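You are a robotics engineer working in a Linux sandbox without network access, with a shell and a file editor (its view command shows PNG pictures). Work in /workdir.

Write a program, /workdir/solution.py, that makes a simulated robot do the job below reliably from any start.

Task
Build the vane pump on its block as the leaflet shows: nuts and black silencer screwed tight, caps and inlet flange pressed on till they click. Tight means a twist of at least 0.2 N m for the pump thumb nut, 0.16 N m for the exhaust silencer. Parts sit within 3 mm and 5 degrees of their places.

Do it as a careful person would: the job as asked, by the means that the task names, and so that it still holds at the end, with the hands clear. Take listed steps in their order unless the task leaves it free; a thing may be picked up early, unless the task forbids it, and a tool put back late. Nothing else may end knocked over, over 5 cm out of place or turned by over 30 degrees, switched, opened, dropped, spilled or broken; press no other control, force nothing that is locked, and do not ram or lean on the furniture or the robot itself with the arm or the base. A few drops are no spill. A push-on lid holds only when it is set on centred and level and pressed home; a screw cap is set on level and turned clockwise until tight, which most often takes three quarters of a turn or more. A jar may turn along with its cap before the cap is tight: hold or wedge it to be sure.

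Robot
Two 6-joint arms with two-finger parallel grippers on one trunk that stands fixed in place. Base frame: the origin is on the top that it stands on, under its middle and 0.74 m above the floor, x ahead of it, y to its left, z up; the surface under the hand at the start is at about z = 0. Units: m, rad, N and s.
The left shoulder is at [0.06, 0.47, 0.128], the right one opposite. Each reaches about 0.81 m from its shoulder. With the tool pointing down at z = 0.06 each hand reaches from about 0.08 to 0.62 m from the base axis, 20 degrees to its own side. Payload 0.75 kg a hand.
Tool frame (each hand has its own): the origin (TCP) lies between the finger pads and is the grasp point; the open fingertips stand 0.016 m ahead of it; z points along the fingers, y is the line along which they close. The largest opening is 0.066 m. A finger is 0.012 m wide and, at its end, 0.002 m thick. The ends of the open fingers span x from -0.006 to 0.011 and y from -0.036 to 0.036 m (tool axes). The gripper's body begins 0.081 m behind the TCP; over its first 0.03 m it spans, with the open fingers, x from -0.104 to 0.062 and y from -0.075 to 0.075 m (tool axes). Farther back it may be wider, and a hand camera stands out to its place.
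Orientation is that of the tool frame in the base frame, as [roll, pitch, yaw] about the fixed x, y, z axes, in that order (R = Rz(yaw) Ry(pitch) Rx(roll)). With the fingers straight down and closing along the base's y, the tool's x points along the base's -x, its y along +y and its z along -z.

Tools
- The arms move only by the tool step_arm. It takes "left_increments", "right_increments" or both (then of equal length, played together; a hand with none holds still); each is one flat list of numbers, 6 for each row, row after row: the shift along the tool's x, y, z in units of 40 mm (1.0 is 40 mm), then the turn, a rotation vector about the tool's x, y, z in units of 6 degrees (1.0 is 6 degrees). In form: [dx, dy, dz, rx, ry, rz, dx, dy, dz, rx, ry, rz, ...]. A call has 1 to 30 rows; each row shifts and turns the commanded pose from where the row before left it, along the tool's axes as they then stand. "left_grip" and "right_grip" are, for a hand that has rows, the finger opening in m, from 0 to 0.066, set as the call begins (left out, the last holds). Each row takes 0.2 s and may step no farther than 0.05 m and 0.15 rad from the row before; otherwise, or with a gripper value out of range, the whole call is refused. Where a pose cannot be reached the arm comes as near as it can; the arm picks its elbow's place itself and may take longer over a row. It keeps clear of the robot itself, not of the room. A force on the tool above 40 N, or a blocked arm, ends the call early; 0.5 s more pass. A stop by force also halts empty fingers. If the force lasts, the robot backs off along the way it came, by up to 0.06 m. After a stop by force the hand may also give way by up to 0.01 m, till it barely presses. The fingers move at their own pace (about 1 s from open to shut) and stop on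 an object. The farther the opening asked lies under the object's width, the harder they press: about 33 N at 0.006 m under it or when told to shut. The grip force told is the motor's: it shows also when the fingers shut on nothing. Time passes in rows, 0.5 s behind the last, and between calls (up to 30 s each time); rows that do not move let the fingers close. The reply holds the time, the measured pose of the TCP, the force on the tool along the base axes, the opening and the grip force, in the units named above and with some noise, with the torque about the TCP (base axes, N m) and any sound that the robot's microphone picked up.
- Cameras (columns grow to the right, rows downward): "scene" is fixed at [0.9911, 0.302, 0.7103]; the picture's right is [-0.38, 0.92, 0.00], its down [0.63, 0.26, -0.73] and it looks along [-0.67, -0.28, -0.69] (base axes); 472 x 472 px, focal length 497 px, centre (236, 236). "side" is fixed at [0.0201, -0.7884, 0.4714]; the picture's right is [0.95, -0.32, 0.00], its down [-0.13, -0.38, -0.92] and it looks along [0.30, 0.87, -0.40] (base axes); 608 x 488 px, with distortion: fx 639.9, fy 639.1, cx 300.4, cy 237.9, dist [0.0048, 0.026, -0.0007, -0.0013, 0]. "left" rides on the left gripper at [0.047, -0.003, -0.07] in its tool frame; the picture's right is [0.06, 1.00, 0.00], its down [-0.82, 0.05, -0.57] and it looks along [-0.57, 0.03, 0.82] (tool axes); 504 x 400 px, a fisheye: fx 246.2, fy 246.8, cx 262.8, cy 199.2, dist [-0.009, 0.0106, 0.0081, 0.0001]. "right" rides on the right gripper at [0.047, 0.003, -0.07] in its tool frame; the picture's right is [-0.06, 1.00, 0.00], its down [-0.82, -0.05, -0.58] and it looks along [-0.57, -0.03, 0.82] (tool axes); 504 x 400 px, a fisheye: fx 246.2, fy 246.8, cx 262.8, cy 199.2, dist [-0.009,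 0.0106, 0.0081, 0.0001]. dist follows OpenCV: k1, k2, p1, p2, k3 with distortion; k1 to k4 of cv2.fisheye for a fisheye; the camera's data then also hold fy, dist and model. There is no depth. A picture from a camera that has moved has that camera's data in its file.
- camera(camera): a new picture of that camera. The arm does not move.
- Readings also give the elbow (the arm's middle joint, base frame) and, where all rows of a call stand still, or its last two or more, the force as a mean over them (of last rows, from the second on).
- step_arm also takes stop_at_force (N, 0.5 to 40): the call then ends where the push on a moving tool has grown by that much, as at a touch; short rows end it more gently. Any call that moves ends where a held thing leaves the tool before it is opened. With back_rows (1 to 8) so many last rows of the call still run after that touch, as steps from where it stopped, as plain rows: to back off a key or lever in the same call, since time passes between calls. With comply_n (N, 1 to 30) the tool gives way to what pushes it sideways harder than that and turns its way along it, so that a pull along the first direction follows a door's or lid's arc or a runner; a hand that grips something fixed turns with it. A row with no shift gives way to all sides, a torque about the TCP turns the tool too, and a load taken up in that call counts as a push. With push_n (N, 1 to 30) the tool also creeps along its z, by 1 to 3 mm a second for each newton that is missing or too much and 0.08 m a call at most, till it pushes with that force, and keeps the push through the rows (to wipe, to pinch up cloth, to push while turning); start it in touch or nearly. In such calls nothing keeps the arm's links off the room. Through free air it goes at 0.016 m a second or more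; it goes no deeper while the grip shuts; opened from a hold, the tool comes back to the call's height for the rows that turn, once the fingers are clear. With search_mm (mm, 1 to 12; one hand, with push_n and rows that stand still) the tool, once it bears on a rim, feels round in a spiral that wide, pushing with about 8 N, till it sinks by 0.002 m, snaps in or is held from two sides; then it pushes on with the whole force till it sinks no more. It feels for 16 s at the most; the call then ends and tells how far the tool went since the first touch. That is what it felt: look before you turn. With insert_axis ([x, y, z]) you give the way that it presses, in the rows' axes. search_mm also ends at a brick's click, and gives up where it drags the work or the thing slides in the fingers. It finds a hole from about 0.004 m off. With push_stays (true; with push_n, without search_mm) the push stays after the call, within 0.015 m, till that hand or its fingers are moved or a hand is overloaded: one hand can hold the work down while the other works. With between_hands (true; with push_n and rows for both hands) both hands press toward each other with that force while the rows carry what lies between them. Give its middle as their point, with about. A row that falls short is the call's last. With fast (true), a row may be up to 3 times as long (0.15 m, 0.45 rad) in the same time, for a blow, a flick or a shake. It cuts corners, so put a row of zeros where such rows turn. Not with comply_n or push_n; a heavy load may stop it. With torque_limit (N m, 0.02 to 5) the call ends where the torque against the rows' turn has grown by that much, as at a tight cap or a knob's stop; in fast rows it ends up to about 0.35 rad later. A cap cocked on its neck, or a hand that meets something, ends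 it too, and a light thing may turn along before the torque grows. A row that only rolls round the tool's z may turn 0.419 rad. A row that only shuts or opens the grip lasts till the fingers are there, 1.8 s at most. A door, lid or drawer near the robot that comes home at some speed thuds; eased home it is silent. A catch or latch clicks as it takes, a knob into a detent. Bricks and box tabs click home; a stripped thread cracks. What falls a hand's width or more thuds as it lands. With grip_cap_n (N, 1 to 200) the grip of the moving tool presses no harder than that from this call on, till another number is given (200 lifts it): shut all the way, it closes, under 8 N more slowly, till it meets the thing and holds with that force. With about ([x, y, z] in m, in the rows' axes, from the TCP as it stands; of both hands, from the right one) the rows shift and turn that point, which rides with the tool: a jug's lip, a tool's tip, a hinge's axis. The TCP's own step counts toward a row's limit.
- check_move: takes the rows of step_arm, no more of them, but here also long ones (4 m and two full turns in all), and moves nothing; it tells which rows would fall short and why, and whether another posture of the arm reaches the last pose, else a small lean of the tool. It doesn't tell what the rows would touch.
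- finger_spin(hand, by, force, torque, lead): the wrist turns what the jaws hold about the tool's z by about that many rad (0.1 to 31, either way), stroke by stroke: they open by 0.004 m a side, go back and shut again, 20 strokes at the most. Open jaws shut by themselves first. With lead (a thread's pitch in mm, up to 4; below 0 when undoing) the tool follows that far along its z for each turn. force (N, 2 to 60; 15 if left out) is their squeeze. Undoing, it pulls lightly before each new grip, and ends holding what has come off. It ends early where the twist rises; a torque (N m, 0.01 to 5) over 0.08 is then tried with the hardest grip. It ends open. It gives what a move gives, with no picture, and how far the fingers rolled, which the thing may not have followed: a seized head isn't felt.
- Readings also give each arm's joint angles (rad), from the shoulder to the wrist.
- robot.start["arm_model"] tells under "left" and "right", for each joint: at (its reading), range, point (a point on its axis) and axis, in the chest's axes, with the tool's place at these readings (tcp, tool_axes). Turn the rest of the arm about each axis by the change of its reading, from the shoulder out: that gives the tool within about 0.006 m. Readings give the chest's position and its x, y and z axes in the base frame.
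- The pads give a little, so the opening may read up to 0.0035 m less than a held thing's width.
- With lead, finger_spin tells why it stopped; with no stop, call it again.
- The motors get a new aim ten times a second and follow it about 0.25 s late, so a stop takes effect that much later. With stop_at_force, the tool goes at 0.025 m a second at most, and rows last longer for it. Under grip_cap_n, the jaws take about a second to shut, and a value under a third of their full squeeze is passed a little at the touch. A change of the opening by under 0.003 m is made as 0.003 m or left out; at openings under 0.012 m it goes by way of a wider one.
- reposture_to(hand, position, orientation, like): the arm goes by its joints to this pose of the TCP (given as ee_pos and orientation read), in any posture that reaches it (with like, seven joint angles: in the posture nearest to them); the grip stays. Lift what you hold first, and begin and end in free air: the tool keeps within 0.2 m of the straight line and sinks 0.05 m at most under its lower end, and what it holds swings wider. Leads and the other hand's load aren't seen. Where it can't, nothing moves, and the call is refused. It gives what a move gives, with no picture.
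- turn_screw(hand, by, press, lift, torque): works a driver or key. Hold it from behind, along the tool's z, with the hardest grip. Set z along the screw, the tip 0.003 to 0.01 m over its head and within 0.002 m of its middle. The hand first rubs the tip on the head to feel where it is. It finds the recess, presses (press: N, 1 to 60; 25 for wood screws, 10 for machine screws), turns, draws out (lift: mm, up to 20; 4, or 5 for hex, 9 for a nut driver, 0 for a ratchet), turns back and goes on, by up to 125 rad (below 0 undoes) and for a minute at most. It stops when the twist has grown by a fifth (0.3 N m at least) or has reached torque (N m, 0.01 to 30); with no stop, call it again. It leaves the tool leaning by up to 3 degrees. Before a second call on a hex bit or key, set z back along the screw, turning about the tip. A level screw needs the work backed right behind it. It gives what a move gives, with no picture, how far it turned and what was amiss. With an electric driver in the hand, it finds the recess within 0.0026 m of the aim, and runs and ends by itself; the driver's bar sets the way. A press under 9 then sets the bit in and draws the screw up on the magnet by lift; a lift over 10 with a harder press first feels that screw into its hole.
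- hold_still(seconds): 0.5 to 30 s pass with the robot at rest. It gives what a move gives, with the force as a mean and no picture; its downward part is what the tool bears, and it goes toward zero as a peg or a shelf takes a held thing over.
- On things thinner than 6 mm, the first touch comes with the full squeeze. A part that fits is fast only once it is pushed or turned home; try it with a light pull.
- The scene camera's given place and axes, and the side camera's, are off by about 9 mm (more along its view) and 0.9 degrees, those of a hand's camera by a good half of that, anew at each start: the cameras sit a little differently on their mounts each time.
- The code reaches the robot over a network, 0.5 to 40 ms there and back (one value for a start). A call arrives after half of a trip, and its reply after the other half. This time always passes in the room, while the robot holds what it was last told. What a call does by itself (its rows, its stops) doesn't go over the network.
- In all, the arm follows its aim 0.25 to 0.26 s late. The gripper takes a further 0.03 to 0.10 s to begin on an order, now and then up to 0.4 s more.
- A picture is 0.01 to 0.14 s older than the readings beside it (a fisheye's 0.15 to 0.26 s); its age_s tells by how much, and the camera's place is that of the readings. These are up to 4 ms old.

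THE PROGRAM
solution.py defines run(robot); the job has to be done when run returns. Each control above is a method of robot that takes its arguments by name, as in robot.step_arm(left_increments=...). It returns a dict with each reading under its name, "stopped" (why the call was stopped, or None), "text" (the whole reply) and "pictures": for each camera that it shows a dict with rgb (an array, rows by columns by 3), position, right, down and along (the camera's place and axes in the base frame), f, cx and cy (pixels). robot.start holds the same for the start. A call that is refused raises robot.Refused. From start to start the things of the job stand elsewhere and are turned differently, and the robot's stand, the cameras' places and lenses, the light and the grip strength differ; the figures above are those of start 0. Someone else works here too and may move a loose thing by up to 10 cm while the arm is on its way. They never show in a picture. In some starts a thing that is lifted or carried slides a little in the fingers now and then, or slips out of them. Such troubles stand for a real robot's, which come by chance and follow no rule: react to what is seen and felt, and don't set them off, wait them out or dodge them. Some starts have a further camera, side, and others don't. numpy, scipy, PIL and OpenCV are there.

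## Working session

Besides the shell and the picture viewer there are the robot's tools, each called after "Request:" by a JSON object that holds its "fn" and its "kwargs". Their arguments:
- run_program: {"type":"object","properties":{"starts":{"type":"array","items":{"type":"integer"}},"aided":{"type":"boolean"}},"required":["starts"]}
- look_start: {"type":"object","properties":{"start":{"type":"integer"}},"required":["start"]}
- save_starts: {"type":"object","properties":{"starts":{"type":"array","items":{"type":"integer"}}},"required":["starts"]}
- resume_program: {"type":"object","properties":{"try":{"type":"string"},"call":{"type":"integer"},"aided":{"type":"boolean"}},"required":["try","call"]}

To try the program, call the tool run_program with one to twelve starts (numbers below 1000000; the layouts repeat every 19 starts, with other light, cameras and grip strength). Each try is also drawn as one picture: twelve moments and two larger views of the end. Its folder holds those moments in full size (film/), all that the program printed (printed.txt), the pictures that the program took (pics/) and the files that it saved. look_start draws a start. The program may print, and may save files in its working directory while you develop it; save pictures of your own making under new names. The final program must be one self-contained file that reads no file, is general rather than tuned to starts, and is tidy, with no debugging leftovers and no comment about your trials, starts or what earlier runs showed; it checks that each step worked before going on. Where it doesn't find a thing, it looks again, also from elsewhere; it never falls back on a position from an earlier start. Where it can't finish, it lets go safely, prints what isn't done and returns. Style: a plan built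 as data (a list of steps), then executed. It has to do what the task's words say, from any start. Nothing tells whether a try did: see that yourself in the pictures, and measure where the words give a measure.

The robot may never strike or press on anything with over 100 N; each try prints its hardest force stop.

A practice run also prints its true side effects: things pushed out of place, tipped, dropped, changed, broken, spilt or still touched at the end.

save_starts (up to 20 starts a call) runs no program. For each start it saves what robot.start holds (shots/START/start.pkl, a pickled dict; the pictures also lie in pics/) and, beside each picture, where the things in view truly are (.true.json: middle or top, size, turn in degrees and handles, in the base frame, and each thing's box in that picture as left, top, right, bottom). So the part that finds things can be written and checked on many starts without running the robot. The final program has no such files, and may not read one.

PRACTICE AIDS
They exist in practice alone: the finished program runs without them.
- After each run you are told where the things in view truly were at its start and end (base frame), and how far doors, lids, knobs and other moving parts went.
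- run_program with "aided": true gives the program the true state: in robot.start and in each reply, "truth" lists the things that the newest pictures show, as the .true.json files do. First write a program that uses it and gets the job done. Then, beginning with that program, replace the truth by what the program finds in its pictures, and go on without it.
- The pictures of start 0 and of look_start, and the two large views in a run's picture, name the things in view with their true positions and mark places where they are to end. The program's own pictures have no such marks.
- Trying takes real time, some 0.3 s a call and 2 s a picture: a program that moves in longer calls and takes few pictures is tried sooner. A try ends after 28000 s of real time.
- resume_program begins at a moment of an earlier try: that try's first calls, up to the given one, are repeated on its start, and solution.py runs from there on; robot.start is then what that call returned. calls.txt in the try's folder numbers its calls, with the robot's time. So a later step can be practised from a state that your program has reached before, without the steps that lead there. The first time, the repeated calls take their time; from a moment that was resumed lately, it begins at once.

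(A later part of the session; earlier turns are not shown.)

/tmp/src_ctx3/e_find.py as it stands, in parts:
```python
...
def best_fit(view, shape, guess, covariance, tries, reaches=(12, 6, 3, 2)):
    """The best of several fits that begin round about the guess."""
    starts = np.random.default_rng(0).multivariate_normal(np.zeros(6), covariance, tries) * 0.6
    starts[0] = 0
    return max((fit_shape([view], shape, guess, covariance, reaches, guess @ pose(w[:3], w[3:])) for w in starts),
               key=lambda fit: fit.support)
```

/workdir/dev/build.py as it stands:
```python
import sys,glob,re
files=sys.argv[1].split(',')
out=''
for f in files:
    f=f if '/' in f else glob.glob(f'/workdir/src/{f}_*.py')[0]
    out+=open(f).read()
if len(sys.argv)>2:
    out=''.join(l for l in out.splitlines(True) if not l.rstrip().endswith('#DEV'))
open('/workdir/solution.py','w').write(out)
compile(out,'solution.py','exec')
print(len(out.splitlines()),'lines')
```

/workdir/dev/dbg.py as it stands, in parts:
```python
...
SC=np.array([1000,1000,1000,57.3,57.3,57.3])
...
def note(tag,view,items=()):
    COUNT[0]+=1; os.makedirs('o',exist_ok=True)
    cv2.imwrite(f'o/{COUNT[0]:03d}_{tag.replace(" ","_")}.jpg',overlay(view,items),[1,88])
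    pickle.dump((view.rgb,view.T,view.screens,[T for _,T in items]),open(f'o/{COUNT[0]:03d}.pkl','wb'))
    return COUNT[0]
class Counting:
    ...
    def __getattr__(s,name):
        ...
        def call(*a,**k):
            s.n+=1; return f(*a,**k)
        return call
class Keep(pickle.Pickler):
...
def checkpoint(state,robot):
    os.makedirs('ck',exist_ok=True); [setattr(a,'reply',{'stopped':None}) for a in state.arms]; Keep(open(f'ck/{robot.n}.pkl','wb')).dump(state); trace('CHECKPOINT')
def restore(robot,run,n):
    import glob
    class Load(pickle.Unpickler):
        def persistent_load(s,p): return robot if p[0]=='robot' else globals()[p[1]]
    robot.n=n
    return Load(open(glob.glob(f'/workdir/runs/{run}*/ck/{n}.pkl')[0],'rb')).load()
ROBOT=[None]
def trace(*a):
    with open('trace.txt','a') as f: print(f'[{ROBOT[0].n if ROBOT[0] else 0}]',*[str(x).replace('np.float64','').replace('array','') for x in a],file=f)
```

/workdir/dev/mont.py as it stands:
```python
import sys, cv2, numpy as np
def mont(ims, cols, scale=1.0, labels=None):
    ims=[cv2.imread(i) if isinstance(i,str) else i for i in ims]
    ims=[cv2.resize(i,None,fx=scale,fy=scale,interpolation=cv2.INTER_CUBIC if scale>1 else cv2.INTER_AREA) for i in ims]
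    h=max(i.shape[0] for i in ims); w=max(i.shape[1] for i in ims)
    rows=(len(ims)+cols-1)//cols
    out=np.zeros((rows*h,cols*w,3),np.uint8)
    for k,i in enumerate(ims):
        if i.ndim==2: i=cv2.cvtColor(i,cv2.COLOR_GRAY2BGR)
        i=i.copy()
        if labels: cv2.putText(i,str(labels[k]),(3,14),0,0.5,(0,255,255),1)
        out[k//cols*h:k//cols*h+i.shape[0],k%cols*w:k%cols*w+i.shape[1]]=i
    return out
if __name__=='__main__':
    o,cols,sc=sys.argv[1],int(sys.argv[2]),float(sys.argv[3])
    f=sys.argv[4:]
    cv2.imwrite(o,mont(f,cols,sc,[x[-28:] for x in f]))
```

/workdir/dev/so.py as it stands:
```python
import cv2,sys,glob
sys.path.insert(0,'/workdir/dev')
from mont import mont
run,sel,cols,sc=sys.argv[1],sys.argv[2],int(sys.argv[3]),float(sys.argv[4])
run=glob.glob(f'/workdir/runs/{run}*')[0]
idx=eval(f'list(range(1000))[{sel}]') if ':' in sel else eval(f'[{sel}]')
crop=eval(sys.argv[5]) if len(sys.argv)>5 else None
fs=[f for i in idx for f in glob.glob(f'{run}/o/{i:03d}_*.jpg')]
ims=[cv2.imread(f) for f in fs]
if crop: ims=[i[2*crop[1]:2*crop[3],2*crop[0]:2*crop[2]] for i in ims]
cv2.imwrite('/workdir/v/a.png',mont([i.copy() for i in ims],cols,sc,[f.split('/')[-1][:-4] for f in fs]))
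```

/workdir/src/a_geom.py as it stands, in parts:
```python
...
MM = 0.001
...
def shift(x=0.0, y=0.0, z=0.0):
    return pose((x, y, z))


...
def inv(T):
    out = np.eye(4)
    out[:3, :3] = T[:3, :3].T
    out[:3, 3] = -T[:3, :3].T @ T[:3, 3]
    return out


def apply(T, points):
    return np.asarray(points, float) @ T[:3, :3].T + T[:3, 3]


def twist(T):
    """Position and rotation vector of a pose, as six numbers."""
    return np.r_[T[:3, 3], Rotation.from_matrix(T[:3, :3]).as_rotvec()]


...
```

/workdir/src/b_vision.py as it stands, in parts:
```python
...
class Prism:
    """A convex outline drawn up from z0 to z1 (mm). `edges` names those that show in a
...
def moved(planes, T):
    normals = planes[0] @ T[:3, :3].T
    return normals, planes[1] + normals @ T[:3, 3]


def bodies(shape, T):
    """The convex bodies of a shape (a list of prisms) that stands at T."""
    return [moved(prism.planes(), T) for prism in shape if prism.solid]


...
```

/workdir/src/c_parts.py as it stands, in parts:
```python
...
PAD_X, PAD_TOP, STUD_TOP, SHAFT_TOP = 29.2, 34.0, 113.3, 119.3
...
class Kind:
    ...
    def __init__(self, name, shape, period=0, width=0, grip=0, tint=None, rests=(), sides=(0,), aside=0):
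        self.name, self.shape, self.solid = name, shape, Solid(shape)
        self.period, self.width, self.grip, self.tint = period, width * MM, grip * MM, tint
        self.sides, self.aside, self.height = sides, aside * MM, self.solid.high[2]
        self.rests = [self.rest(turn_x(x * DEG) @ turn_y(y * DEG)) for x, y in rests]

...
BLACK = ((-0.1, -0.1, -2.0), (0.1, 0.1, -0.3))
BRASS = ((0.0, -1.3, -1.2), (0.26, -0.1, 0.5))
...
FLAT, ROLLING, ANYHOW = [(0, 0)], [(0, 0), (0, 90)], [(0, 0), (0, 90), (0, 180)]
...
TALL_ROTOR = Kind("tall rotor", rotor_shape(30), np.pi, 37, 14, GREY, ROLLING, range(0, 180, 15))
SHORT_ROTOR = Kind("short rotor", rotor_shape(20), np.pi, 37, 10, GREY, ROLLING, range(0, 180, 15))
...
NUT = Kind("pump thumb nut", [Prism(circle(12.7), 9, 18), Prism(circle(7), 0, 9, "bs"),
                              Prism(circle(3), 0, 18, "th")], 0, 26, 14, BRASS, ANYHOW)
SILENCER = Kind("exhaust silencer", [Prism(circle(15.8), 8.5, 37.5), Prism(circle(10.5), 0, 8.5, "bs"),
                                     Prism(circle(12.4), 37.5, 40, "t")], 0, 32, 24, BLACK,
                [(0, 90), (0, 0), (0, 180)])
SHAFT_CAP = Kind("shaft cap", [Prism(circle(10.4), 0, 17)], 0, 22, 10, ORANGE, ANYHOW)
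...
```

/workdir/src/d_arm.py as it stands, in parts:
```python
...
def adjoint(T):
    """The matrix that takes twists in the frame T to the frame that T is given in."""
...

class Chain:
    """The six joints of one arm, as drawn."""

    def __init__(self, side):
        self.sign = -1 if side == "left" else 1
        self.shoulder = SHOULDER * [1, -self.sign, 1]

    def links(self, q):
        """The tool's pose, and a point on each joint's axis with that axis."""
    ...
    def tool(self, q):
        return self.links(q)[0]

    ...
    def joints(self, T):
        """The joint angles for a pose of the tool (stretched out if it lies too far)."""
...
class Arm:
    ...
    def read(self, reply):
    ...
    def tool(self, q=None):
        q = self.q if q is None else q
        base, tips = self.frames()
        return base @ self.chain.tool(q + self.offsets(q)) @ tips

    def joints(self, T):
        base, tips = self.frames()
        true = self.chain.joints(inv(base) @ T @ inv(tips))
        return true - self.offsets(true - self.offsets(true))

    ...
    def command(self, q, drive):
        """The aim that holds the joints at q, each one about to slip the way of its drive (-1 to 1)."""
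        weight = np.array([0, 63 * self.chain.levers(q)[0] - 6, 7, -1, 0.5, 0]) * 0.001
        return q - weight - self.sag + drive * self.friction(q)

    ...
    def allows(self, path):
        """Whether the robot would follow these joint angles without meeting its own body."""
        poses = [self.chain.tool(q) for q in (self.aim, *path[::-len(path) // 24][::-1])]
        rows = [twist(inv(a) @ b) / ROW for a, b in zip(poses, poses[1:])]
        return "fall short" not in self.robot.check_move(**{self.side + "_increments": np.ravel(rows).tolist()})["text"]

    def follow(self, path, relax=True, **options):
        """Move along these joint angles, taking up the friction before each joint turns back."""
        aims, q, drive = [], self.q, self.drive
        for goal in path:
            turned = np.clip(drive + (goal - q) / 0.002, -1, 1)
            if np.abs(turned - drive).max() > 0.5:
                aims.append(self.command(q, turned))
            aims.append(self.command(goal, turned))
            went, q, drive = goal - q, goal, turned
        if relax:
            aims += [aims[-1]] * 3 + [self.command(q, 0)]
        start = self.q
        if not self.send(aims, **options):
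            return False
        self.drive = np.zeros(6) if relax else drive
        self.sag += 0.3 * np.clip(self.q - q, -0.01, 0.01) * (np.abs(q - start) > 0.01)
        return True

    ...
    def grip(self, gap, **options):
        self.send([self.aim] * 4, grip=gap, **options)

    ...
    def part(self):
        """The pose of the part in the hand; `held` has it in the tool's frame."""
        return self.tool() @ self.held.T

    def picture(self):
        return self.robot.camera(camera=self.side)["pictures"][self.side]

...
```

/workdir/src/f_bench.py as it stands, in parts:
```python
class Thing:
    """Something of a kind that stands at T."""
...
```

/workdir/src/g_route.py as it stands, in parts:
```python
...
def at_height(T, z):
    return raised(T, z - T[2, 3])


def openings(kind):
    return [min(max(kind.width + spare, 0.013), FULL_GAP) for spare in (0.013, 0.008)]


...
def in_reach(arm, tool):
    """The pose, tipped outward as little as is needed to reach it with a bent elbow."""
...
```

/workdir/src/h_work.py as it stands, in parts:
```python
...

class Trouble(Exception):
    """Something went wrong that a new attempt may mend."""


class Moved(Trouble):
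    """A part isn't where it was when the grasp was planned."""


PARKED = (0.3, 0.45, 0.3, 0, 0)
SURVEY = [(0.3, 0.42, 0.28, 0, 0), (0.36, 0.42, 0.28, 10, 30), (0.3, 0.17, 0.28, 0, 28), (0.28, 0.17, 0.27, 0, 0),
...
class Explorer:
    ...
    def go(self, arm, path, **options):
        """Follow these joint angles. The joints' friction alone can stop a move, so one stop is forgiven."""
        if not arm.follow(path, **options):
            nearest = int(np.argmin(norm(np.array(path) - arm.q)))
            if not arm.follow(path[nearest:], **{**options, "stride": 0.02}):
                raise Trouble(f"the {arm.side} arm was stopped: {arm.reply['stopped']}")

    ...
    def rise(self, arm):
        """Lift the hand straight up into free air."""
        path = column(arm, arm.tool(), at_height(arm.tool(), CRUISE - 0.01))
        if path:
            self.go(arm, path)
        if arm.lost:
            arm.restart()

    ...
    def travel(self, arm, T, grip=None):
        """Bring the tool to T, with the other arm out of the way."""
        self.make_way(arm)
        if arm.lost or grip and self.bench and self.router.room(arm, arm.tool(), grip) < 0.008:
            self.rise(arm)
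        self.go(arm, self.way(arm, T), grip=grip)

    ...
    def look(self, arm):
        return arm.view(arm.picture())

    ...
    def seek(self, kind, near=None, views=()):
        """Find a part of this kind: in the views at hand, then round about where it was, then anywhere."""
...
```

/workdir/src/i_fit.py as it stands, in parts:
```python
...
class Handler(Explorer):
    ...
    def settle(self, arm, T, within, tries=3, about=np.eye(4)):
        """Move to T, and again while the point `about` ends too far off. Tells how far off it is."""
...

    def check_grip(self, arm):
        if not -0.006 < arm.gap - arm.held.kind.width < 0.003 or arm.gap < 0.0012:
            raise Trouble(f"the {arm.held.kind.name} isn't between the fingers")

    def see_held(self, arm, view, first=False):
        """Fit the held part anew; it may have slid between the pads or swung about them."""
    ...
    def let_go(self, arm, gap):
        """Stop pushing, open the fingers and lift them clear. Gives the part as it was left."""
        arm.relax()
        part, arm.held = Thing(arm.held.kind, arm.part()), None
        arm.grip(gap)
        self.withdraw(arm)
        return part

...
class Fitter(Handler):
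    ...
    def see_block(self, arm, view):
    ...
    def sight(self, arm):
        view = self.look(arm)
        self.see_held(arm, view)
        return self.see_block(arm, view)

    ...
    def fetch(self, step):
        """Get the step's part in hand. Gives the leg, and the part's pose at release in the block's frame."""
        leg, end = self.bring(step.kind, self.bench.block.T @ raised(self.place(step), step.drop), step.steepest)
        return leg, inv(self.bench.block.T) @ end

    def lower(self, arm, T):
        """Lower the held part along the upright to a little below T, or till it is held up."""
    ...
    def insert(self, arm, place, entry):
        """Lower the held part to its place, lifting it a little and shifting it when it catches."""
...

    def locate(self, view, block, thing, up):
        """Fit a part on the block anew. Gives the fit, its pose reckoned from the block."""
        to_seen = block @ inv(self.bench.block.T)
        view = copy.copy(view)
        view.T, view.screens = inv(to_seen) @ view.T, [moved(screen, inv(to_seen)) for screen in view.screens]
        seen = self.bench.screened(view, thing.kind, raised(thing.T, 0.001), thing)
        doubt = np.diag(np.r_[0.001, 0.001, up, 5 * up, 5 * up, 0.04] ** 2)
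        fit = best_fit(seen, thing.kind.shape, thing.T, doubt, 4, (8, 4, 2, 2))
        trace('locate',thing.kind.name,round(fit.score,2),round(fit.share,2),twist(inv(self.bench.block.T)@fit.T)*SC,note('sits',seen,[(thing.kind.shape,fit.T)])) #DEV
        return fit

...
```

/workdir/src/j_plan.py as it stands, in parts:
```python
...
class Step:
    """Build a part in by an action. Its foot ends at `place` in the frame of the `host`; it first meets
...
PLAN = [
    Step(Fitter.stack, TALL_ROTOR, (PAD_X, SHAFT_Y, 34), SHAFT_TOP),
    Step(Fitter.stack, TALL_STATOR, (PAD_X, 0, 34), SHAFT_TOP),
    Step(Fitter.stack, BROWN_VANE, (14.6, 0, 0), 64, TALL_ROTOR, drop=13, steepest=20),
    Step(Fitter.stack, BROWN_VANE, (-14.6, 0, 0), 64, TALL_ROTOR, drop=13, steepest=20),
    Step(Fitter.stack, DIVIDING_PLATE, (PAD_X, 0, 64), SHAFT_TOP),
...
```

```bash
cd /workdir; grep -E "=====|route|INSERTED|locate|STOP|MOVED|CHECK" runs/024_start0/trace.txt | cut -c1-150; echo; grep -E "=====|route|INSERTED|STOP|MOVED" runs/024_start11/trace.txt | cut -c1-150; tail -6 runs/024_start11/trace.txt
```

```text
[70] CHECKPOINT
[70] ===== tall rotor
[70] route tall rotor ['left 4/4 (0.0,0.2) [0.39 0.06]']
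[100] INSERTED [-0.18  0.62  0.15  0.24 -0.09  0.02]
[105] locate tall rotor 0.74 0.59 [29.34  5.69 33.85  0.15  0.02  0.04] 11
[105] CHECKPOINT
[105] ===== tall stator
[105] route tall stator ['left 0/0 (0.0,0.3) [0.39 0.05]']
[136] INSERTED [ 0.26 -0.51 -0.06 -0.23  0.14  0.13]
[141] locate tall stator 0.85 0.72 [29.05 -0.08 33.54  0.52  0.03  0.03] 22
[141] locate tall rotor 0.0 0.0 [29.34  5.69 33.85  0.15  0.02  0.04] 23
[141] CHECKPOINT
[141] ===== brown vane
[141] route brown vane ['left 8/8 (0.1,0.9) [0.41 0.06]']
[166] INSERTED [-0.44  0.43 -4.41 -0.12  0.11 -0.21]
[171] locate brown vane 0.0 0.0 [43.94  5.7  33.85  0.15  0.02  0.04] 34
[171] locate tall rotor 0.0 0.0 [29.34  5.69 33.85  0.15  0.02  0.04] 35
[171] CHECKPOINT
[171] ===== brown vane
[171] route brown vane ['left 8/7 (0.1,0.7) [0.38 0.06]']
[195] INSERTED [ 0.04  0.76 -2.    0.18 -0.1  -0.2 ]
[200] locate brown vane 0.0 0.0 [14.74  5.68 33.86  0.15  0.02  0.04] 46
[200] locate tall rotor 0.0 0.0 [29.34  5.69 33.85  0.15  0.02  0.04] 47
[200] CHECKPOINT
[200] ===== dividing plate
[200] route dividing plate ['left 0/0 (0.7,0.8) [0.39 0.05]']
[230] INSERTED [ 0.02  0.28  0.14 -0.25 -0.09  0.1 ]
[235] locate dividing plate 0.93 0.78 [29.27  0.08 64.5   0.13 -0.03  0.02] 58
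[235] CHECKPOINT
[235] ===== short rotor
[235] route short rotor ['left 15/15 (0.2,0.6) [0.39 0.06]']
[262] INSERTED [ 0.38 -0.42  0.31 -0.17 -0.02  0.35]
[267] locate short rotor 0.82 0.52 [29.39  5.76 74.37  0.08 -0.08  0.28] 69
[267] CHECKPOINT
[267] ===== short stator
[267] route short stator ['right 22/23 (0.3,0.8) [0.39 0.05]']
[296] INSERTED [ 0.52 -0.18 -0.01  0.2  -0.03 -0.05]
[301] locate short stator 0.93 0.52 [29.58 -0.41 73.82  0.4   0.1   0.19] 80
[301] locate short rotor 0.0 0.0 [29.39  5.76 74.37  0.08 -0.08  0.28] 81
[301] CHECKPOINT
[301] ===== black vane
[301] route black vane ['left 0/0 (0.3,0.8) [0.41 0.06]']
[323] INSERTED [ 0.64 -0.78  4.95 -0.69 -0.72  0.09]
[330] INSERTED [ 0.9  -0.28 -3.56 -0.17 -0.24 -0.01]
[335] locate black vane 0.0 0.0 [43.99  5.83 74.39  0.08 -0.08  0.28] 96
[335] locate short rotor 0.0 0.0 [29.39  5.76 74.37  0.08 -0.08  0.28] 97
[335] CHECKPOINT
[335] ===== black vane
[335] route black vane ['left 0/0 (0.3,0.7) [0.38 0.06]']
[359] INSERTED [-0.5   0.58 -2.25  0.1   0.38  0.07]
[364] locate black vane 0.0 0.0 [14.79  5.69 74.35  0.08 -0.08  0.28] 108
[364] locate short rotor 0.0 0.0 [29.39  5.76 74.37  0.08 -0.08  0.28] 109
[364] CHECKPOINT
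[364] ===== end plate
[364] route end plate ['right 23/23 (0.3,1.2) [0.39 0.05]']
[390] INSERTED [ 0.02  0.48  0.15  0.53 -0.04 -0.07]
[395] locate end plate 0.94 0.82 [29.24  0.65 93.95  0.04 -0.03  0.01] 120
[395] CHECKPOINT

[71] ===== tall rotor
[71] route tall rotor ['right 4/4 (0.0,0.2) [ 0.4  -0.04]']
[104] INSERTED [ 0.32  0.76 -0.18  0.04 -0.09 -0.18]
[109] ===== tall stator
[109] route tall stator ['left 30/30 (0.4,0.8) [ 0.4  -0.05]']
[142] INSERTED [ 0.76 -0.45  0.13  0.25  0.03  0.08]
[147] ===== brown vane
[147] route brown vane ['right 8/7 (0.1,1.3) [ 0.41 -0.04]']
[170] INSERTED [ 0.01  0.88 -2.72  0.32 -0.12 -0.05]
[175] ===== brown vane
[175] route brown vane ['right 8/8 (0.1,0.7) [ 0.38 -0.04]']
[199] INSERTED [ 0.03 -0.93 -2.62 -0.27  0.11  0.18]
[204] ===== dividing plate
[204] route dividing plate ['left 22/23 (0.6,1.4) [ 0.4  -0.05]']
[235] INSERTED [-0.09 -1.02  0.06 -0.22 -0.15  0.04]
[240] ===== short rotor
[240] route short rotor ['right 4/4 (0.2,0.4) [ 0.4  -0.04]']
[269] INSERTED [ 0.26  0.4   0.01  0.07 -0.08 -0.01]
[274] ===== short stator
[274] route short stator ['right 0/0 (0.1,0.2) [ 0.4  -0.05]']
[276] route short stator ['right 0/0 (0.1,0.3) [ 0.4  -0.05]']
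[278] route short stator ['right 15/15 (0.2,0.5) [ 0.4  -0.05]']
[274] route short stator ['right 0/0 (0.1,0.2) [ 0.4  -0.05]']
[276] route short stator ['right 0/0 (0.1,0.3) [ 0.4  -0.05]']
[278] route short stator ['right 15/15 (0.2,0.5) [ 0.4  -0.05]']
[283] refit short stator 0.73 0.99 [-0.61 -0.29  0.74 -0.39  0.04 -0.36] 70
[285] refit short stator 0.71 0.99 [-0.05 -0.02 -0.12  0.19  0.06  0.01] 71
[289] settle [2.36 0.78 8.44]
```

```bash
cd /workdir && python3 - <<'E'
def sub(f,a,b,n=1):
    s=open(f).read(); assert s.count(a)>=1,(f,a); open(f,'w').write(s.replace(a,b))
sub('dev/dbg.py',"            s.n+=1; return f(*a,**k)\n","""            s.n+=1; r=f(*a,**k)
            extra={key:v for key,v in r.items() if not key.startswith(('left_','right_','chest')) and key not in ('text','truth','pictures','time_s','stopped','every row is in reach','arm_model')}
            if extra or r.get('stopped'): trace('REPLY',name,r.get('stopped'),str(extra)[:600])
            with open('replies.txt','a') as o: print(s.n,name,{a:b for a,b in k.items() if 'incr' not in a},r['text'][:900].replace('\\n',' | '),file=o)
            return r
""")
E
cat > dev/y2.py <<'E'

def run(robot):
    robot=ROBOT[0]=Counting(robot); F=restore(robot,'024_start11',274)
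    for s in PLAN[6:7]:
        trace('=====',s.kind.name); s.action(F,s); checkpoint(F,robot)
E
python3 dev/build.py a,b,c,d,e,f,g,h,i,j,dev/dbg.py,dev/y2.py; python3 dev/so.py 024_start11 70,71 2 0.7
```

```text
1674 lines
```

Request:
{"fn": "resume_program", "kwargs": {"try": "024_start11", "call": 274, "aided": true}}

```text
start 11: the program crashed; ended at 585 s after 15 calls; force stops 0; side effects: none; picture: runs/025_start11/film.png
truly, at the start (base frame, m): tall rotor middle [0.077, -0.203, 0.015], turned 140.0 degrees; tall stator middle [0.169, 0.248, 0.015], turned 2.0 degrees; dividing plate middle [0.45, 0.233, 0.005], turned -90.0 degrees; short rotor middle [0.519, -0.137, 0.01], turned -47.0 degrees; short stator middle [0.211, -0.382, 0.01], turned 100.0 degrees; end plate middle [0.434, -0.253, 0.006], turned 180.0 degrees; brown vane middle [0.24, 0.004, 0.019], turned -90.0 degrees; brown vane middle [0.24, -0.032, 0.019], turned -90.0 degrees; black vane middle [0.24, -0.068, 0.014], turned -90.0 degrees; black vane middle [0.24, -0.104, 0.014], turned -90.0 degrees; pump thumb nut middle [0.304, -0.308, 0.009], turned 135.0 degrees; pump thumb nut middle [0.481, -0.013, 0.009], turned 138.0 degrees; shaft cap middle [0.406, -0.489, 0.009], turned 116.0 degrees; inlet flange middle [0.337, 0.254, 0.015], turned 114.0 degrees; ballast cap middle [0.326, 0.103, 0.009], turned -141.0 degrees; exhaust silencer middle [0.165, 0.03, 0.016], turned -124.0 degrees
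truly, at the end (base frame, m): tall rotor middle [0.39, -0.044, 0.049], turned 90.0 degrees; tall stator middle [0.391, -0.05, 0.049], turned -90.0 degrees; dividing plate middle [0.39, -0.051, 0.069], turned -90.0 degrees; short rotor middle [0.39, -0.044, 0.084], turned -90.0 degrees; short stator middle [0.211, -0.382, 0.01], turned 100.0 degrees; end plate middle [0.434, -0.253, 0.006], turned 180.0 degrees; brown vane middle [0.375, -0.043, 0.049], turned 90.0 degrees; brown vane middle [0.405, -0.044, 0.049], turned -89.0 degrees; black vane middle [0.24, -0.068, 0.014], turned -90.0 degrees; black vane middle [0.24, -0.104, 0.014], turned -90.0 degrees; pump thumb nut middle [0.304, -0.308, 0.009], turned 135.0 degrees; pump thumb nut middle [0.481, -0.013, 0.009], turned 138.0 degrees; shaft cap middle [0.406, -0.489, 0.009], turned 116.0 degrees; inlet flange middle [0.337, 0.254, 0.015], turned 114.0 degrees; ballast cap middle [0.326, 0.103, 0.009], turned -141.0 degrees; exhaust silencer middle [0.165, 0.03, 0.016], turned -124.0 degrees
Traceback (most recent call last):
  File "solution.py", line 1674, in run
    trace('=====',s.kind.name); s.action(F,s); checkpoint(F,robot)
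                                ~~~~~~~~^^^^^
  File "solution.py", line 1592, in stack
    leg, place = self.fetch(step)
                 ~~~~~~~~~~^^^^^^
  File "solution.py", line 1535, in fetch
    leg, end = self.bring(step.kind, self.bench.block.T @ raised(self.place(step), step.drop), step.steepest)
               ~~~~~~~~~~^^^^^^^^^^^^^^^^^^^^^^^^^^^^^^^^^^^^^^^^^^^^^^^^^^^^^^^^^^^^^^^^^^^^^^^^^^^^^^^^^^^^
  File "solution.py", line 1501, in bring
    self.take(part, leg)
    ~~~~~~~~~^^^^^^^^^^^
  File "solution.py", line 1428, in take
    raise Trouble(f"the fingers met something beside the {kind.name}")
<run_path>.Trouble: the fingers met something beside the short stator
```

View /workdir/v/a.png

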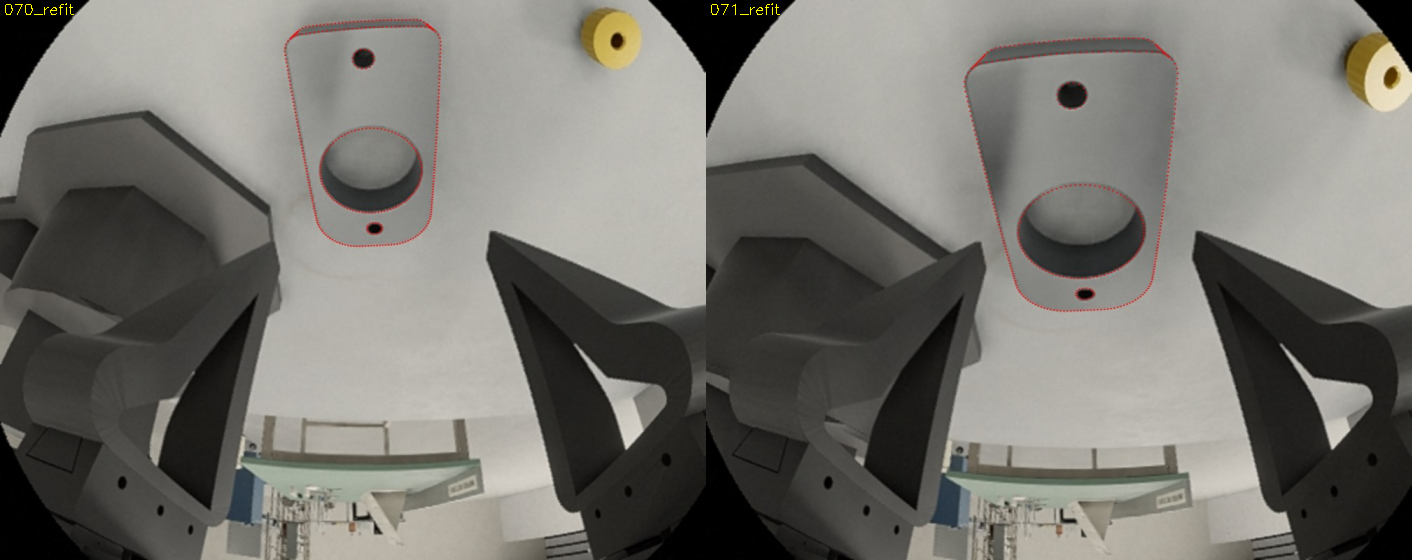

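```bash
cd /workdir && cut -c1-700 runs/025_start11/replies.txt | sed -n '1,4p;12,15p'
```

```text
275 check_move {} right hand would fall short: row 19 (row 19: the arm would meet the robot's body; short by 0.02 m and 0.0 rad; no clear posture reaches the last pose from here; it does with the tool turned by [-0.035, 0.262, 0.0] rad about the base axes)
276 check_move {} every row is in reach
277 check_move {} right hand would fall short: row 17 (row 17: the arm would meet the robot's body; short by 0.014 m and 0.0 rad; no clear posture reaches the last pose from here; it does with the tool turned by [-0.262, -0.035, 0.017] rad about the base axes)
278 check_move {} every row is in reach
286 step_arm {} time_s: 582.5 | left_ee_pos: [0.2963, 0.4507, 0.301] | left_orientation: [3.138, 0.0, 3.114] | left_ft_force: [0.7, 0.0, 0.1] | left_torque: [0.02, 0.0, 0.01] | left_finger_gap: 0.066 | left_finger_force: 0.0 | left_joint angles: [0.084, -0.374, 0.0, 1.703, -0.003, 1.813, 0.056] | left_elbow: [0.006, 0.4752, 0.4291] | right_ee_pos: [0.2166, -0.3905, 0.0332] | right_orientation: [-3.129, 0.286, 1.672] | right_ft_force: [3.1, 1.5, -2.4] | right_torque: [-0.01, 0.02, 0.02] | right_finger_gap: 0.0658 | right_finger_force: 0.2 | right_joint angles: [0.724, -0.23, 0.0, 2.571, -0.267, 0.997, 2.361] | right_elbow: [0.0521, -0.4769, 0.434] | right joints allow a turn about the tool's 
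287 step_arm {} time_s: 583.4 | left_ee_pos: [0.2963, 0.4507, 0.301] | left_orientation: [3.138, 0.0, 3.114] | left_ft_force: [-0.2, -0.9, -0.3] | left_torque: [0.01, 0.04, -0.02] | left_finger_gap: 0.066 | left_finger_force: 0.1 | left_joint angles: [0.084, -0.374, 0.0, 1.703, -0.003, 1.813, 0.056] | left_elbow: [0.006, 0.4752, 0.4291] | right_ee_pos: [0.2176, -0.3899, 0.0306] | right_orientation: [-3.132, 0.281, 1.674] | right_ft_force: [0.4, 3.4, 7.8] | right_torque: [-0.17, 0.24, -0.1] | right_finger_gap: 0.0658 | right_finger_force: 0.0 | right_joint angles: [0.723, -0.222, 0.0, 2.574, -0.269, 0.979, 2.361] | right_elbow: [0.0538, -0.4751, 0.434] | right hand out of reach, approached as
288 step_arm {} time_s: 584.4 | left_ee_pos: [0.2963, 0.4507, 0.301] | left_orientation: [3.138, 0.0, 3.114] | left_ft_force: [-0.5, 0.6, -0.7] | left_torque: [0.02, 0.0, -0.02] | left_finger_gap: 0.066 | left_finger_force: 0.0 | left_joint angles: [0.084, -0.374, 0.0, 1.703, -0.003, 1.813, 0.056] | left_elbow: [0.006, 0.4752, 0.4291] | right_ee_pos: [0.2175, -0.3906, 0.0298] | right_orientation: [-3.131, 0.288, 1.672] | right_ft_force: [2.7, 0.3, 3.1] | right_torque: [0.31, -0.2, 0.01] | right_finger_gap: 0.0658 | right_finger_force: 0.1 | right_joint angles: [0.723, -0.218, 0.0, 2.576, -0.272, 0.979, 2.368] | right_elbow: [0.055, -0.4752, 0.434] | right hand out of reach, approached as far
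289 step_arm {} time_s: 585.3 | left_ee_pos: [0.2963, 0.4507, 0.301] | left_orientation: [3.138, 0.0, 3.114] | left_ft_force: [0.0, 0.1, 0.5] | left_torque: [-0.01, 0.06, 0.01] | left_finger_gap: 0.066 | left_finger_force: 0.1 | left_joint angles: [0.084, -0.374, 0.0, 1.703, -0.003, 1.813, 0.056] | left_elbow: [0.006, 0.4752, 0.4291] | right_ee_pos: [0.2172, -0.3908, 0.0297] | right_orientation: [-3.131, 0.288, 1.672] | right_ft_force: [1.0, 1.1, 2.5] | right_torque: [0.31, -0.11, 0.04] | right_finger_gap: 0.0658 | right_finger_force: 0.1 | right_joint angles: [0.723, -0.218, 0.0, 2.576, -0.272, 0.981, 2.368] | right_elbow: [0.055, -0.4752, 0.434] | right hand out of reach, approached as far
```

```bash
cd /workdir && sed -i "s/r\['text'\]\[:900\].replace('\\\\n',' | ')/' | '.join(l for l in r['text'].split('\\\\n') if not l.startswith(('left_','right_','chest','time_s')) and 'joints allow' not in l)[:900]/" dev/dbg.py && grep -n "replies.txt" dev/dbg.py; grep REPLY runs/025_start11/trace.txt | cut -c1-500 | tail -5; grep -o "right hand out of.*" runs/025_start11/replies.txt
```

```text
28:            with open('replies.txt','a') as o: print(s.n,name,{a:b for a,b in k.items() if 'incr' not in a},' | '.join(l for l in r['text'].split('\n') if not l.startswith(('left_','right_','chest','time_s')) and 'joints allow' not in l)[:900],file=o)
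[285] REPLY camera None {'taken': ''}
[286] REPLY step_arm None {"right joints allow a turn about the tool's z of": [0.698, -5.411]}
[287] REPLY step_arm None {'right hand out of reach, approached as far as the arm can': "row 2 (row 2: the arm would meet the robot's body; short by 0.005 m and 0.0 rad)", "right joints allow a turn about the tool's z of": [0.698, -0.698]}
[288] REPLY step_arm None {'right hand out of reach, approached as far as the arm can': "row 2 (row 2: the arm would meet the robot's body; short by 0.008 m and 0.0 rad)", "right joints allow a turn about the tool's z of": [0.698, -0.698]}
[289] REPLY step_arm None {'right hand out of reach, approached as far as the arm can': "row 2 (row 2: the arm would meet the robot's body; short by 0.007 m and 0.0 rad)", "right joints allow a turn about the tool's z of": [0.698, -0.698]}
right hand out of reach, approached as far as the arm can: row 2 (row 2: the arm would meet the robot's body; short by 0.005 m and 0.0 rad) | right joints allow a turn about the tool's z of: [0.698, -0.698] | chest position: [0.0002, -0.0002, 0.1279] | chest axes: [[1.0, 0.0, 0.0], [0.0, 1.0, 
right hand out of reach, approached as far as the arm can: row 2 (row 2: the arm would meet the robot's body; short by 0.008 m and 0.0 rad) | right joints allow a turn about the tool's z of: [0.698, -0.698] | chest position: [0.0002, -0.0002, 0.1279] | chest axes: [[1.0, 0.0, 0.0], [0.0, 1.0, 0.0]
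right hand out of reach, approached as far as the arm can: row 2 (row 2: the arm would meet the robot's body; short by 0.007 m and 0.0 rad) | right joints allow a turn about the tool's z of: [0.698, -0.698] | chest position: [0.0002, -0.0002, 0.1279] | chest axes: [[1.0, 0.0, 0.0], [0.0, 1.0, 0.0]
```

```bash
cd /workdir && python3 - <<'E'
def sub(f,a,b,n=1):
    s=open(f).read(); assert s.count(a)>=1,(f,a); open(f,'w').write(s.replace(a,b))
f='src/d_arm.py'
sub(f,"        poses = [self.chain.tool(q) for q in (self.aim, *path[::-len(path) // 24][::-1])]\n",
"""        end = self.tool(path[-1])
        leeway = [self.joints(shift(x, y, -0.008) @ end) for x in (-0.004, 0.004) for y in (-0.004, 0.004)]
        aims = [self.command(q, 0) for q in path[::-len(path) // 24][::-1] + leeway]
        poses = [self.chain.tool(q) for q in (self.aim, *aims)]
""")
sub(f,"""        self.sag += 0.3 * np.clip(self.q - q, -0.01, 0.01) * (np.abs(q - start) > 0.01)
""","""        self.sag += 0.3 * relax * np.clip(self.q - q, -0.01, 0.01) * (np.abs(q - start) > 0.01)
""")
f='src/c_parts.py'
sub(f,"0, 26, 14, BRASS, ANYHOW)","0, 26, 10, BRASS, ANYHOW, aside=-3.3)")
sub(f,"""0, 32, 24, BLACK,
                [(0, 90), (0, 0), (0, 180)])""","""0, 32, 28, BLACK,
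                [(0, 90), (0, 0), (0, 180)], aside=-3.3)""")
E
cat > dev/y2.py <<'E'

def run(robot):
    robot=ROBOT[0]=Counting(robot); F=restore(robot,'024_start0',395)
    s=Step(None,NUT,(PAD_X,-42,106),STUD_TOP,drop=5,steepest=1)
    leg,place=F.fetch(s); arm=leg.arm; entry=s.entry
    F.travel(arm, in_reach(arm, F.bench.block.T @ at_height(place, entry + 0.016) @ inv(arm.held.T)))
    block, hover = F.sight(arm), entry + 0.005
    F.settle(arm, block @ at_height(place, hover) @ inv(arm.held.T), 0.001, 2, arm.held.T)
    aim=F.sight(arm)
    F.settle(arm, aim @ at_height(place, hover) @ inv(arm.held.T), 0.0008, 2, arm.held.T)
    F.lower(arm,aim@at_height(place,0.106))
    block=F.sight(arm); trace('AT',twist(inv(block)@arm.part())*SC,arm.q)
    F.arm=arm; F.blk=block; checkpoint(F,robot)
    for k in range(2):
        r=arm.read(robot.finger_spin(hand=arm.side,by=6.3,force=30,torque=0.3,lead=1.0))
        trace('spun',twist(inv(block)@arm.part())*SC,arm.q,r[arm.side+'_torque'],r['time_s'])
        v=F.look(arm); note('after',v,[(NUT.shape,block@at_height(place,0.106))])
E
python3 dev/build.py a,b,c,d,e,f,g,h,i,j,dev/dbg.py,dev/y2.py
```

```text
1689 lines
```

Request:
{"fn": "resume_program", "kwargs": {"try": "024_start0", "call": 395, "aided": true}}

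```text
start 0: the program crashed; ended at 803 s after 17 calls; force stops 0; side effects: none; picture: runs/026_start0/film.png
truly, at the start (base frame, m): tall rotor middle [0.231, 0.293, 0.015], turned -158.0 degrees; tall stator middle [0.141, 0.097, 0.015], turned -82.0 degrees; dividing plate middle [0.441, 0.218, 0.005], turned 93.0 degrees; short rotor middle [0.236, -0.108, 0.01], turned -94.0 degrees; short stator middle [0.48, -0.156, 0.01], turned -164.0 degrees; end plate middle [0.288, -0.252, 0.006], turned 28.0 degrees; brown vane middle [0.24, 0.104, 0.019], turned -90.0 degrees; brown vane middle [0.24, 0.068, 0.019], turned -90.0 degrees; black vane middle [0.24, 0.032, 0.014], turned -90.0 degrees; black vane middle [0.24, -0.004, 0.014], turned -90.0 degrees; pump thumb nut middle [0.388, -0.211, 0.009], turned -166.0 degrees; pump thumb nut middle [0.321, -0.16, 0.009], turned -79.0 degrees; shaft cap middle [0.41, -0.283, 0.009], turned -96.0 degrees; inlet flange middle [0.264, 0.212, 0.015], turned 2.0 degrees; ballast cap middle [0.643, 0.255, 0.009], turned 42.0 degrees; exhaust silencer middle [0.521, -0.073, 0.016], turned 153.0 degrees
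truly, at the end (base frame, m): tall rotor middle [0.39, 0.055, 0.049], turned -89.0 degrees; tall stator middle [0.39, 0.05, 0.049], turned -90.0 degrees; dividing plate middle [0.39, 0.05, 0.069], turned -90.0 degrees; short rotor middle [0.39, 0.056, 0.084], turned -89.0 degrees; short stator middle [0.391, 0.05, 0.084], turned -90.0 degrees; end plate middle [0.39, 0.051, 0.1], turned -90.0 degrees; brown vane middle [0.376, 0.055, 0.049], turned 90.0 degrees; brown vane middle [0.405, 0.056, 0.049], turned -89.0 degrees; black vane middle [0.406, 0.056, 0.084], turned -89.0 degrees; black vane middle [0.375, 0.055, 0.084], turned 93.0 degrees; pump thumb nut middle [0.324, -0.202, 0.011], turned 102.0 degrees; pump thumb nut middle [0.32, -0.159, 0.009], turned -79.0 degrees; shaft cap middle [0.41, -0.283, 0.009], turned -96.0 degrees; inlet flange middle [0.264, 0.212, 0.015], turned 2.0 degrees; ballast cap middle [0.643, 0.255, 0.009], turned 42.0 degrees; exhaust silencer middle [0.521, -0.073, 0.016], turned 153.0 degrees
Traceback (most recent call last):
  File "solution.py", line 1677, in run
    leg,place=F.fetch(s); arm=leg.arm; entry=s.entry
              ~~~~~~~^^^
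  File "solution.py", line 1538, in fetch
    leg, end = self.bring(step.kind, self.bench.block.T @ raised(self.place(step), step.drop), step.steepest)
               ~~~~~~~~~~^^^^^^^^^^^^^^^^^^^^^^^^^^^^^^^^^^^^^^^^^^^^^^^^^^^^^^^^^^^^^^^^^^^^^^^^^^^^^^^^^^^^
  File "solution.py", line 1510, in bring
    self.set_down(leg.arm, end, leg.give.gap)
    ~~~~~~~~~~~~~^^^^^^^^^^^^^^^^^^^^^^^^^^^^
  File "solution.py", line 1473, in set_down
    self.see_held(arm, self.look(arm))
    ~~~~~~~~~~~~~^^^^^^^^^^^^^^^^^^^^^
  File "solution.py", line 1445, in see_held
    self.check_grip(arm)
    ~~~~~~~~~~~~~~~^^^^^
  File "solution.py", line 1441, in check_grip
    raise Trouble(f"the {arm.held.kind.name} isn't between the fingers")
<run_path>.Trouble: the pump thumb nut isn't between the fingers
```

```bash
cd /workdir && cut -c1-420 runs/026_start0/trace.txt | grep -v "REPLY camera" | grep -v "REPLY step_arm None {\"[a-z]* joints allow" | tail -32; grep finger_spin runs/026_start0/replies.txt | cut -c1-900
```

```text
[395] route pump thumb nut ['right 0/0 (0.1,0.1) [ 0.22 -0.16]']
[400] refit pump thumb nut 0.85 0.99 [ 0.22  0.48  0.01  0.01 -0.02  0.  ] 1
[402] refit pump thumb nut 0.83 0.99 [ 0.66  0.35  1.03  0.    0.03 -0.  ] 2
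[405] settle [ 0.09  0.35 -0.14]
[408] held 24.3 [(11.7), (13.3)] 0.78 0.65 [ 0.8   0.35  0.05 -0.08  1.83 -0.01] 3
[409] REPLY step_arm stopped in row 6 (right hand): the held thing left the tool; the commanded pose is now the measured one {"right joints allow a turn about the tool's z of": [2.967, -2.967], 'stopped in row 6 (right hand)': 'the held thing left the tool; the commanded pose is now the measured one'}
[409] STOP stopped in row 6 (right hand): the held thing left the tool; the comma [-2.5 -2.3 -2.6] [ 0.68  0.22  1.44 -0.03  1.48  0.06]
```

```bash
cd /workdir && python3 dev/so.py 026_start0 2,3 2 0.7; ls runs/026_start0/pics | tail -3; cut -c1-400 runs/026_start0/replies.txt | tail -6
```

```text
452_right.png
456_right.json
456_right.png
407 step_arm {} 
408 camera {'camera': 'right'} taken
409 step_arm {} stopped in row 6 (right hand): the held thing left the tool; the commanded pose is now the measured one
410 step_arm {} 
411 step_arm {} 
412 camera {'camera': 'right'} taken
```

View /workdir/v/a.png

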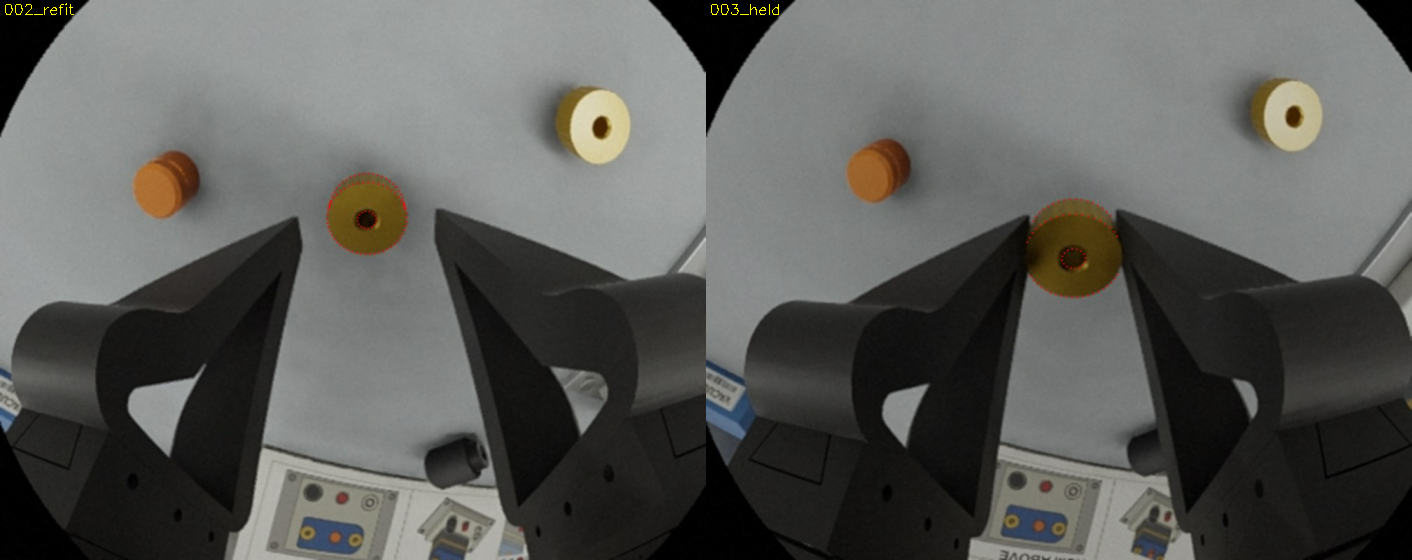

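```bash
cd /workdir && python3 - <<'E'
def sub(f,a,b,n=1):
    s=open(f).read(); assert s.count(a)>=1,(f,a); open(f,'w').write(s.replace(a,b))
f='src/h_work.py'
sub(f,"""        if not arm.follow(path, **options):
            nearest""","""        if not arm.follow(path, **options):
            arm.check_grip()
            nearest""")
sub(f,'''class Trouble(Exception):
    """Something went wrong that a new attempt may mend."""


class Moved(Trouble):
    """A part isn't where it was when the grasp was planned."""


''','')
f='src/d_arm.py'
sub(f,'''class Chain:''','''class Trouble(Exception):
    """Something went wrong that a new attempt may mend."""


class Moved(Trouble):
    """A part isn't where it was when the grasp was planned."""


class Chain:''')
sub(f,'''    def picture(self):''','''    def grips(self):
        return (max(self.held.kind.width - 0.006, 0.0012) < self.gap < self.held.kind.width + 0.003
                and "left the tool" not in str(self.reply["stopped"]))

    def check_grip(self):
        if self.held and not self.grips():
            raise Trouble(f"the {self.held.kind.name} isn't between the fingers")

    def picture(self):''')
f='src/i_fit.py'
sub(f,'''    def check_grip(self, arm):
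        if not -0.006 < arm.gap - arm.held.kind.width < 0.003 or arm.gap < 0.0012:
            raise Trouble(f"the {arm.held.kind.name} isn't between the fingers")

''','')
sub(f,'self.check_grip(arm)','arm.check_grip()')
s=open(f).read()
a=s.index('    def locate(self'); 
s=s[:a]+'''    def block_view(self, arm):
        """A new view, its camera placed by what it shows of the block."""
        view = self.look(arm)
        back = self.bench.block.T @ inv(self.see_block(arm, view))
        view.T, view.screens = back @ view.T, [moved(screen, back) for screen in view.screens]
        return view

    def locate(self, view, part, up):
        """Fit the top of a part on the block anew; it may lie `up` higher or lower than thought."""
        top = apply(part.T, (0, 0, part.kind.height))
        view = copy.copy(view)
        view.screens = view.screens + [
            body for thing in self.bench.built + [self.bench.block] if thing is not part
            for prism, body in zip((prism for prism in thing.kind.shape if prism.solid), bodies(thing.kind.shape, thing.T))
            if thing.T[2, 3] + prism.z1 > top[2] + 0.004]
        to_own = adjoint(shift(z=part.kind.height))
        doubt = to_own @ np.diag(np.r_[0.001, 0.001, up, 5 * up, 5 * up, 0.04] ** 2) @ to_own.T
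        fit = best_fit(view, part.kind.top, part.T, doubt, 4, (8, 4, 2, 2))
        trace('locate',part.kind.name,round(fit.score,2),round(fit.share,2),round(fit.support),twist(inv(self.bench.block.T)@fit.T)*SC,note('sits',view,[(part.kind.top,fit.T)])) #DEV
        return fit

    def inspect(self, arm, step):
        """See that the step's part sits in its place, and how the rotor beside it stands now."""
        part = Thing(step.kind, self.bench.block.T @ self.place(step))
        view = self.block_view(arm)
        fit = self.locate(view, part, 0.002)
        part.T = fit.T
        self.bench.built.append(part)
        for other in self.bench.built[:-1]:
            if other.kind in (TALL_ROTOR, SHORT_ROTOR) and abs(other.T[2, 3] - part.T[2, 3]) < 0.005:
                fit = self.locate(view, other, 0.0005)
                if fit.score > 0.4:
                    other.T = fit.T

    def stack(self, step):
        leg, place = self.fetch(step)
        self.insert(leg.arm, place, step.entry)
        self.let_go(leg.arm, leg.give.gap)
        self.inspect(leg.arm, step)

    def recover(self, step):
        """After trouble: have both hands empty and in free air, and know where the part is."""
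        for arm in self.arms:
            if arm.held and not arm.grips():
                kind, near, arm.held = arm.held.kind, arm.part()[:3, 3], None
                arm.grip(openings(kind)[1])
                self.rise(arm)
                self.seek(kind, near)
            self.rise(arm)

    def carry_out(self, step, attempts=5):
        for left in reversed(range(attempts)):
            try:
                return step.action(self, step)
            except Trouble as trouble:
                trace('TROUBLE',trouble) #DEV
                self.recover(step)
                if not left:
                    raise
'''
open(f,'w').write(s)
f='src/c_parts.py'
sub(f,"""        self.rests = [self""","""        self.top = [Prism(prism.outline, prism.z1 / MM, prism.z1 / MM, "t") for prism in shape
                    if isinstance(prism, Prism) and prism.z1 > self.height - 0.003]
        self.rests = [self""")
E
cat > dev/y2.py <<'E'

def go_nut(F,s):
    robot=F.robot
    leg,place=F.fetch(s); arm=leg.arm; entry=s.entry
    F.travel(arm, in_reach(arm, F.bench.block.T @ at_height(place, entry + 0.016) @ inv(arm.held.T)))
    block, hover = F.sight(arm), entry + 0.005
    F.settle(arm, block @ at_height(place, hover) @ inv(arm.held.T), 0.001, 2, arm.held.T)
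    aim=F.sight(arm)
    F.settle(arm, aim @ at_height(place, hover) @ inv(arm.held.T), 0.0008, 2, arm.held.T)
    F.lower(arm,aim@at_height(place,0.106))
    block=F.sight(arm); trace('AT',twist(inv(block)@arm.part())*SC,arm.q)
    F.arm=arm; F.blk=block; checkpoint(F,robot)
    for k in range(2):
        r=arm.read(robot.finger_spin(hand=arm.side,by=6.3,force=30,torque=0.3,lead=1.0))
        trace('spun',twist(inv(block)@arm.part())*SC,arm.q,r[arm.side+'_torque'],r['time_s'])
        v=F.look(arm); note('after',v,[(NUT.shape,block@at_height(place,0.106))])
def run(robot):
    robot=ROBOT[0]=Counting(robot); F=restore(robot,'024_start0',395)
    F.carry_out(Step(go_nut,NUT,(PAD_X,-42,106),STUD_TOP,drop=5,steepest=1))
E
python3 dev/build.py a,b,c,d,e,f,g,h,i,j,dev/dbg.py,dev/y2.py
cat > dev/tr.sh <<'E'
#!/bin/bash
# tr.sh RUN [tail N] [width]
grep -v -e "REPLY camera" -e 'REPLY step_arm None {"[a-z]* joints allow[^{]*]}$' /workdir/runs/$1*/trace.txt | sed -E 's/"[a-z]+ joints allow a turn about the tool.s z of": \[[^]]*\],? ?//; s/  +/ /g' | cut -c1-${3:-200} | tail -${2:-40}
E
chmod +x dev/tr.sh
```

```text
1727 lines
```

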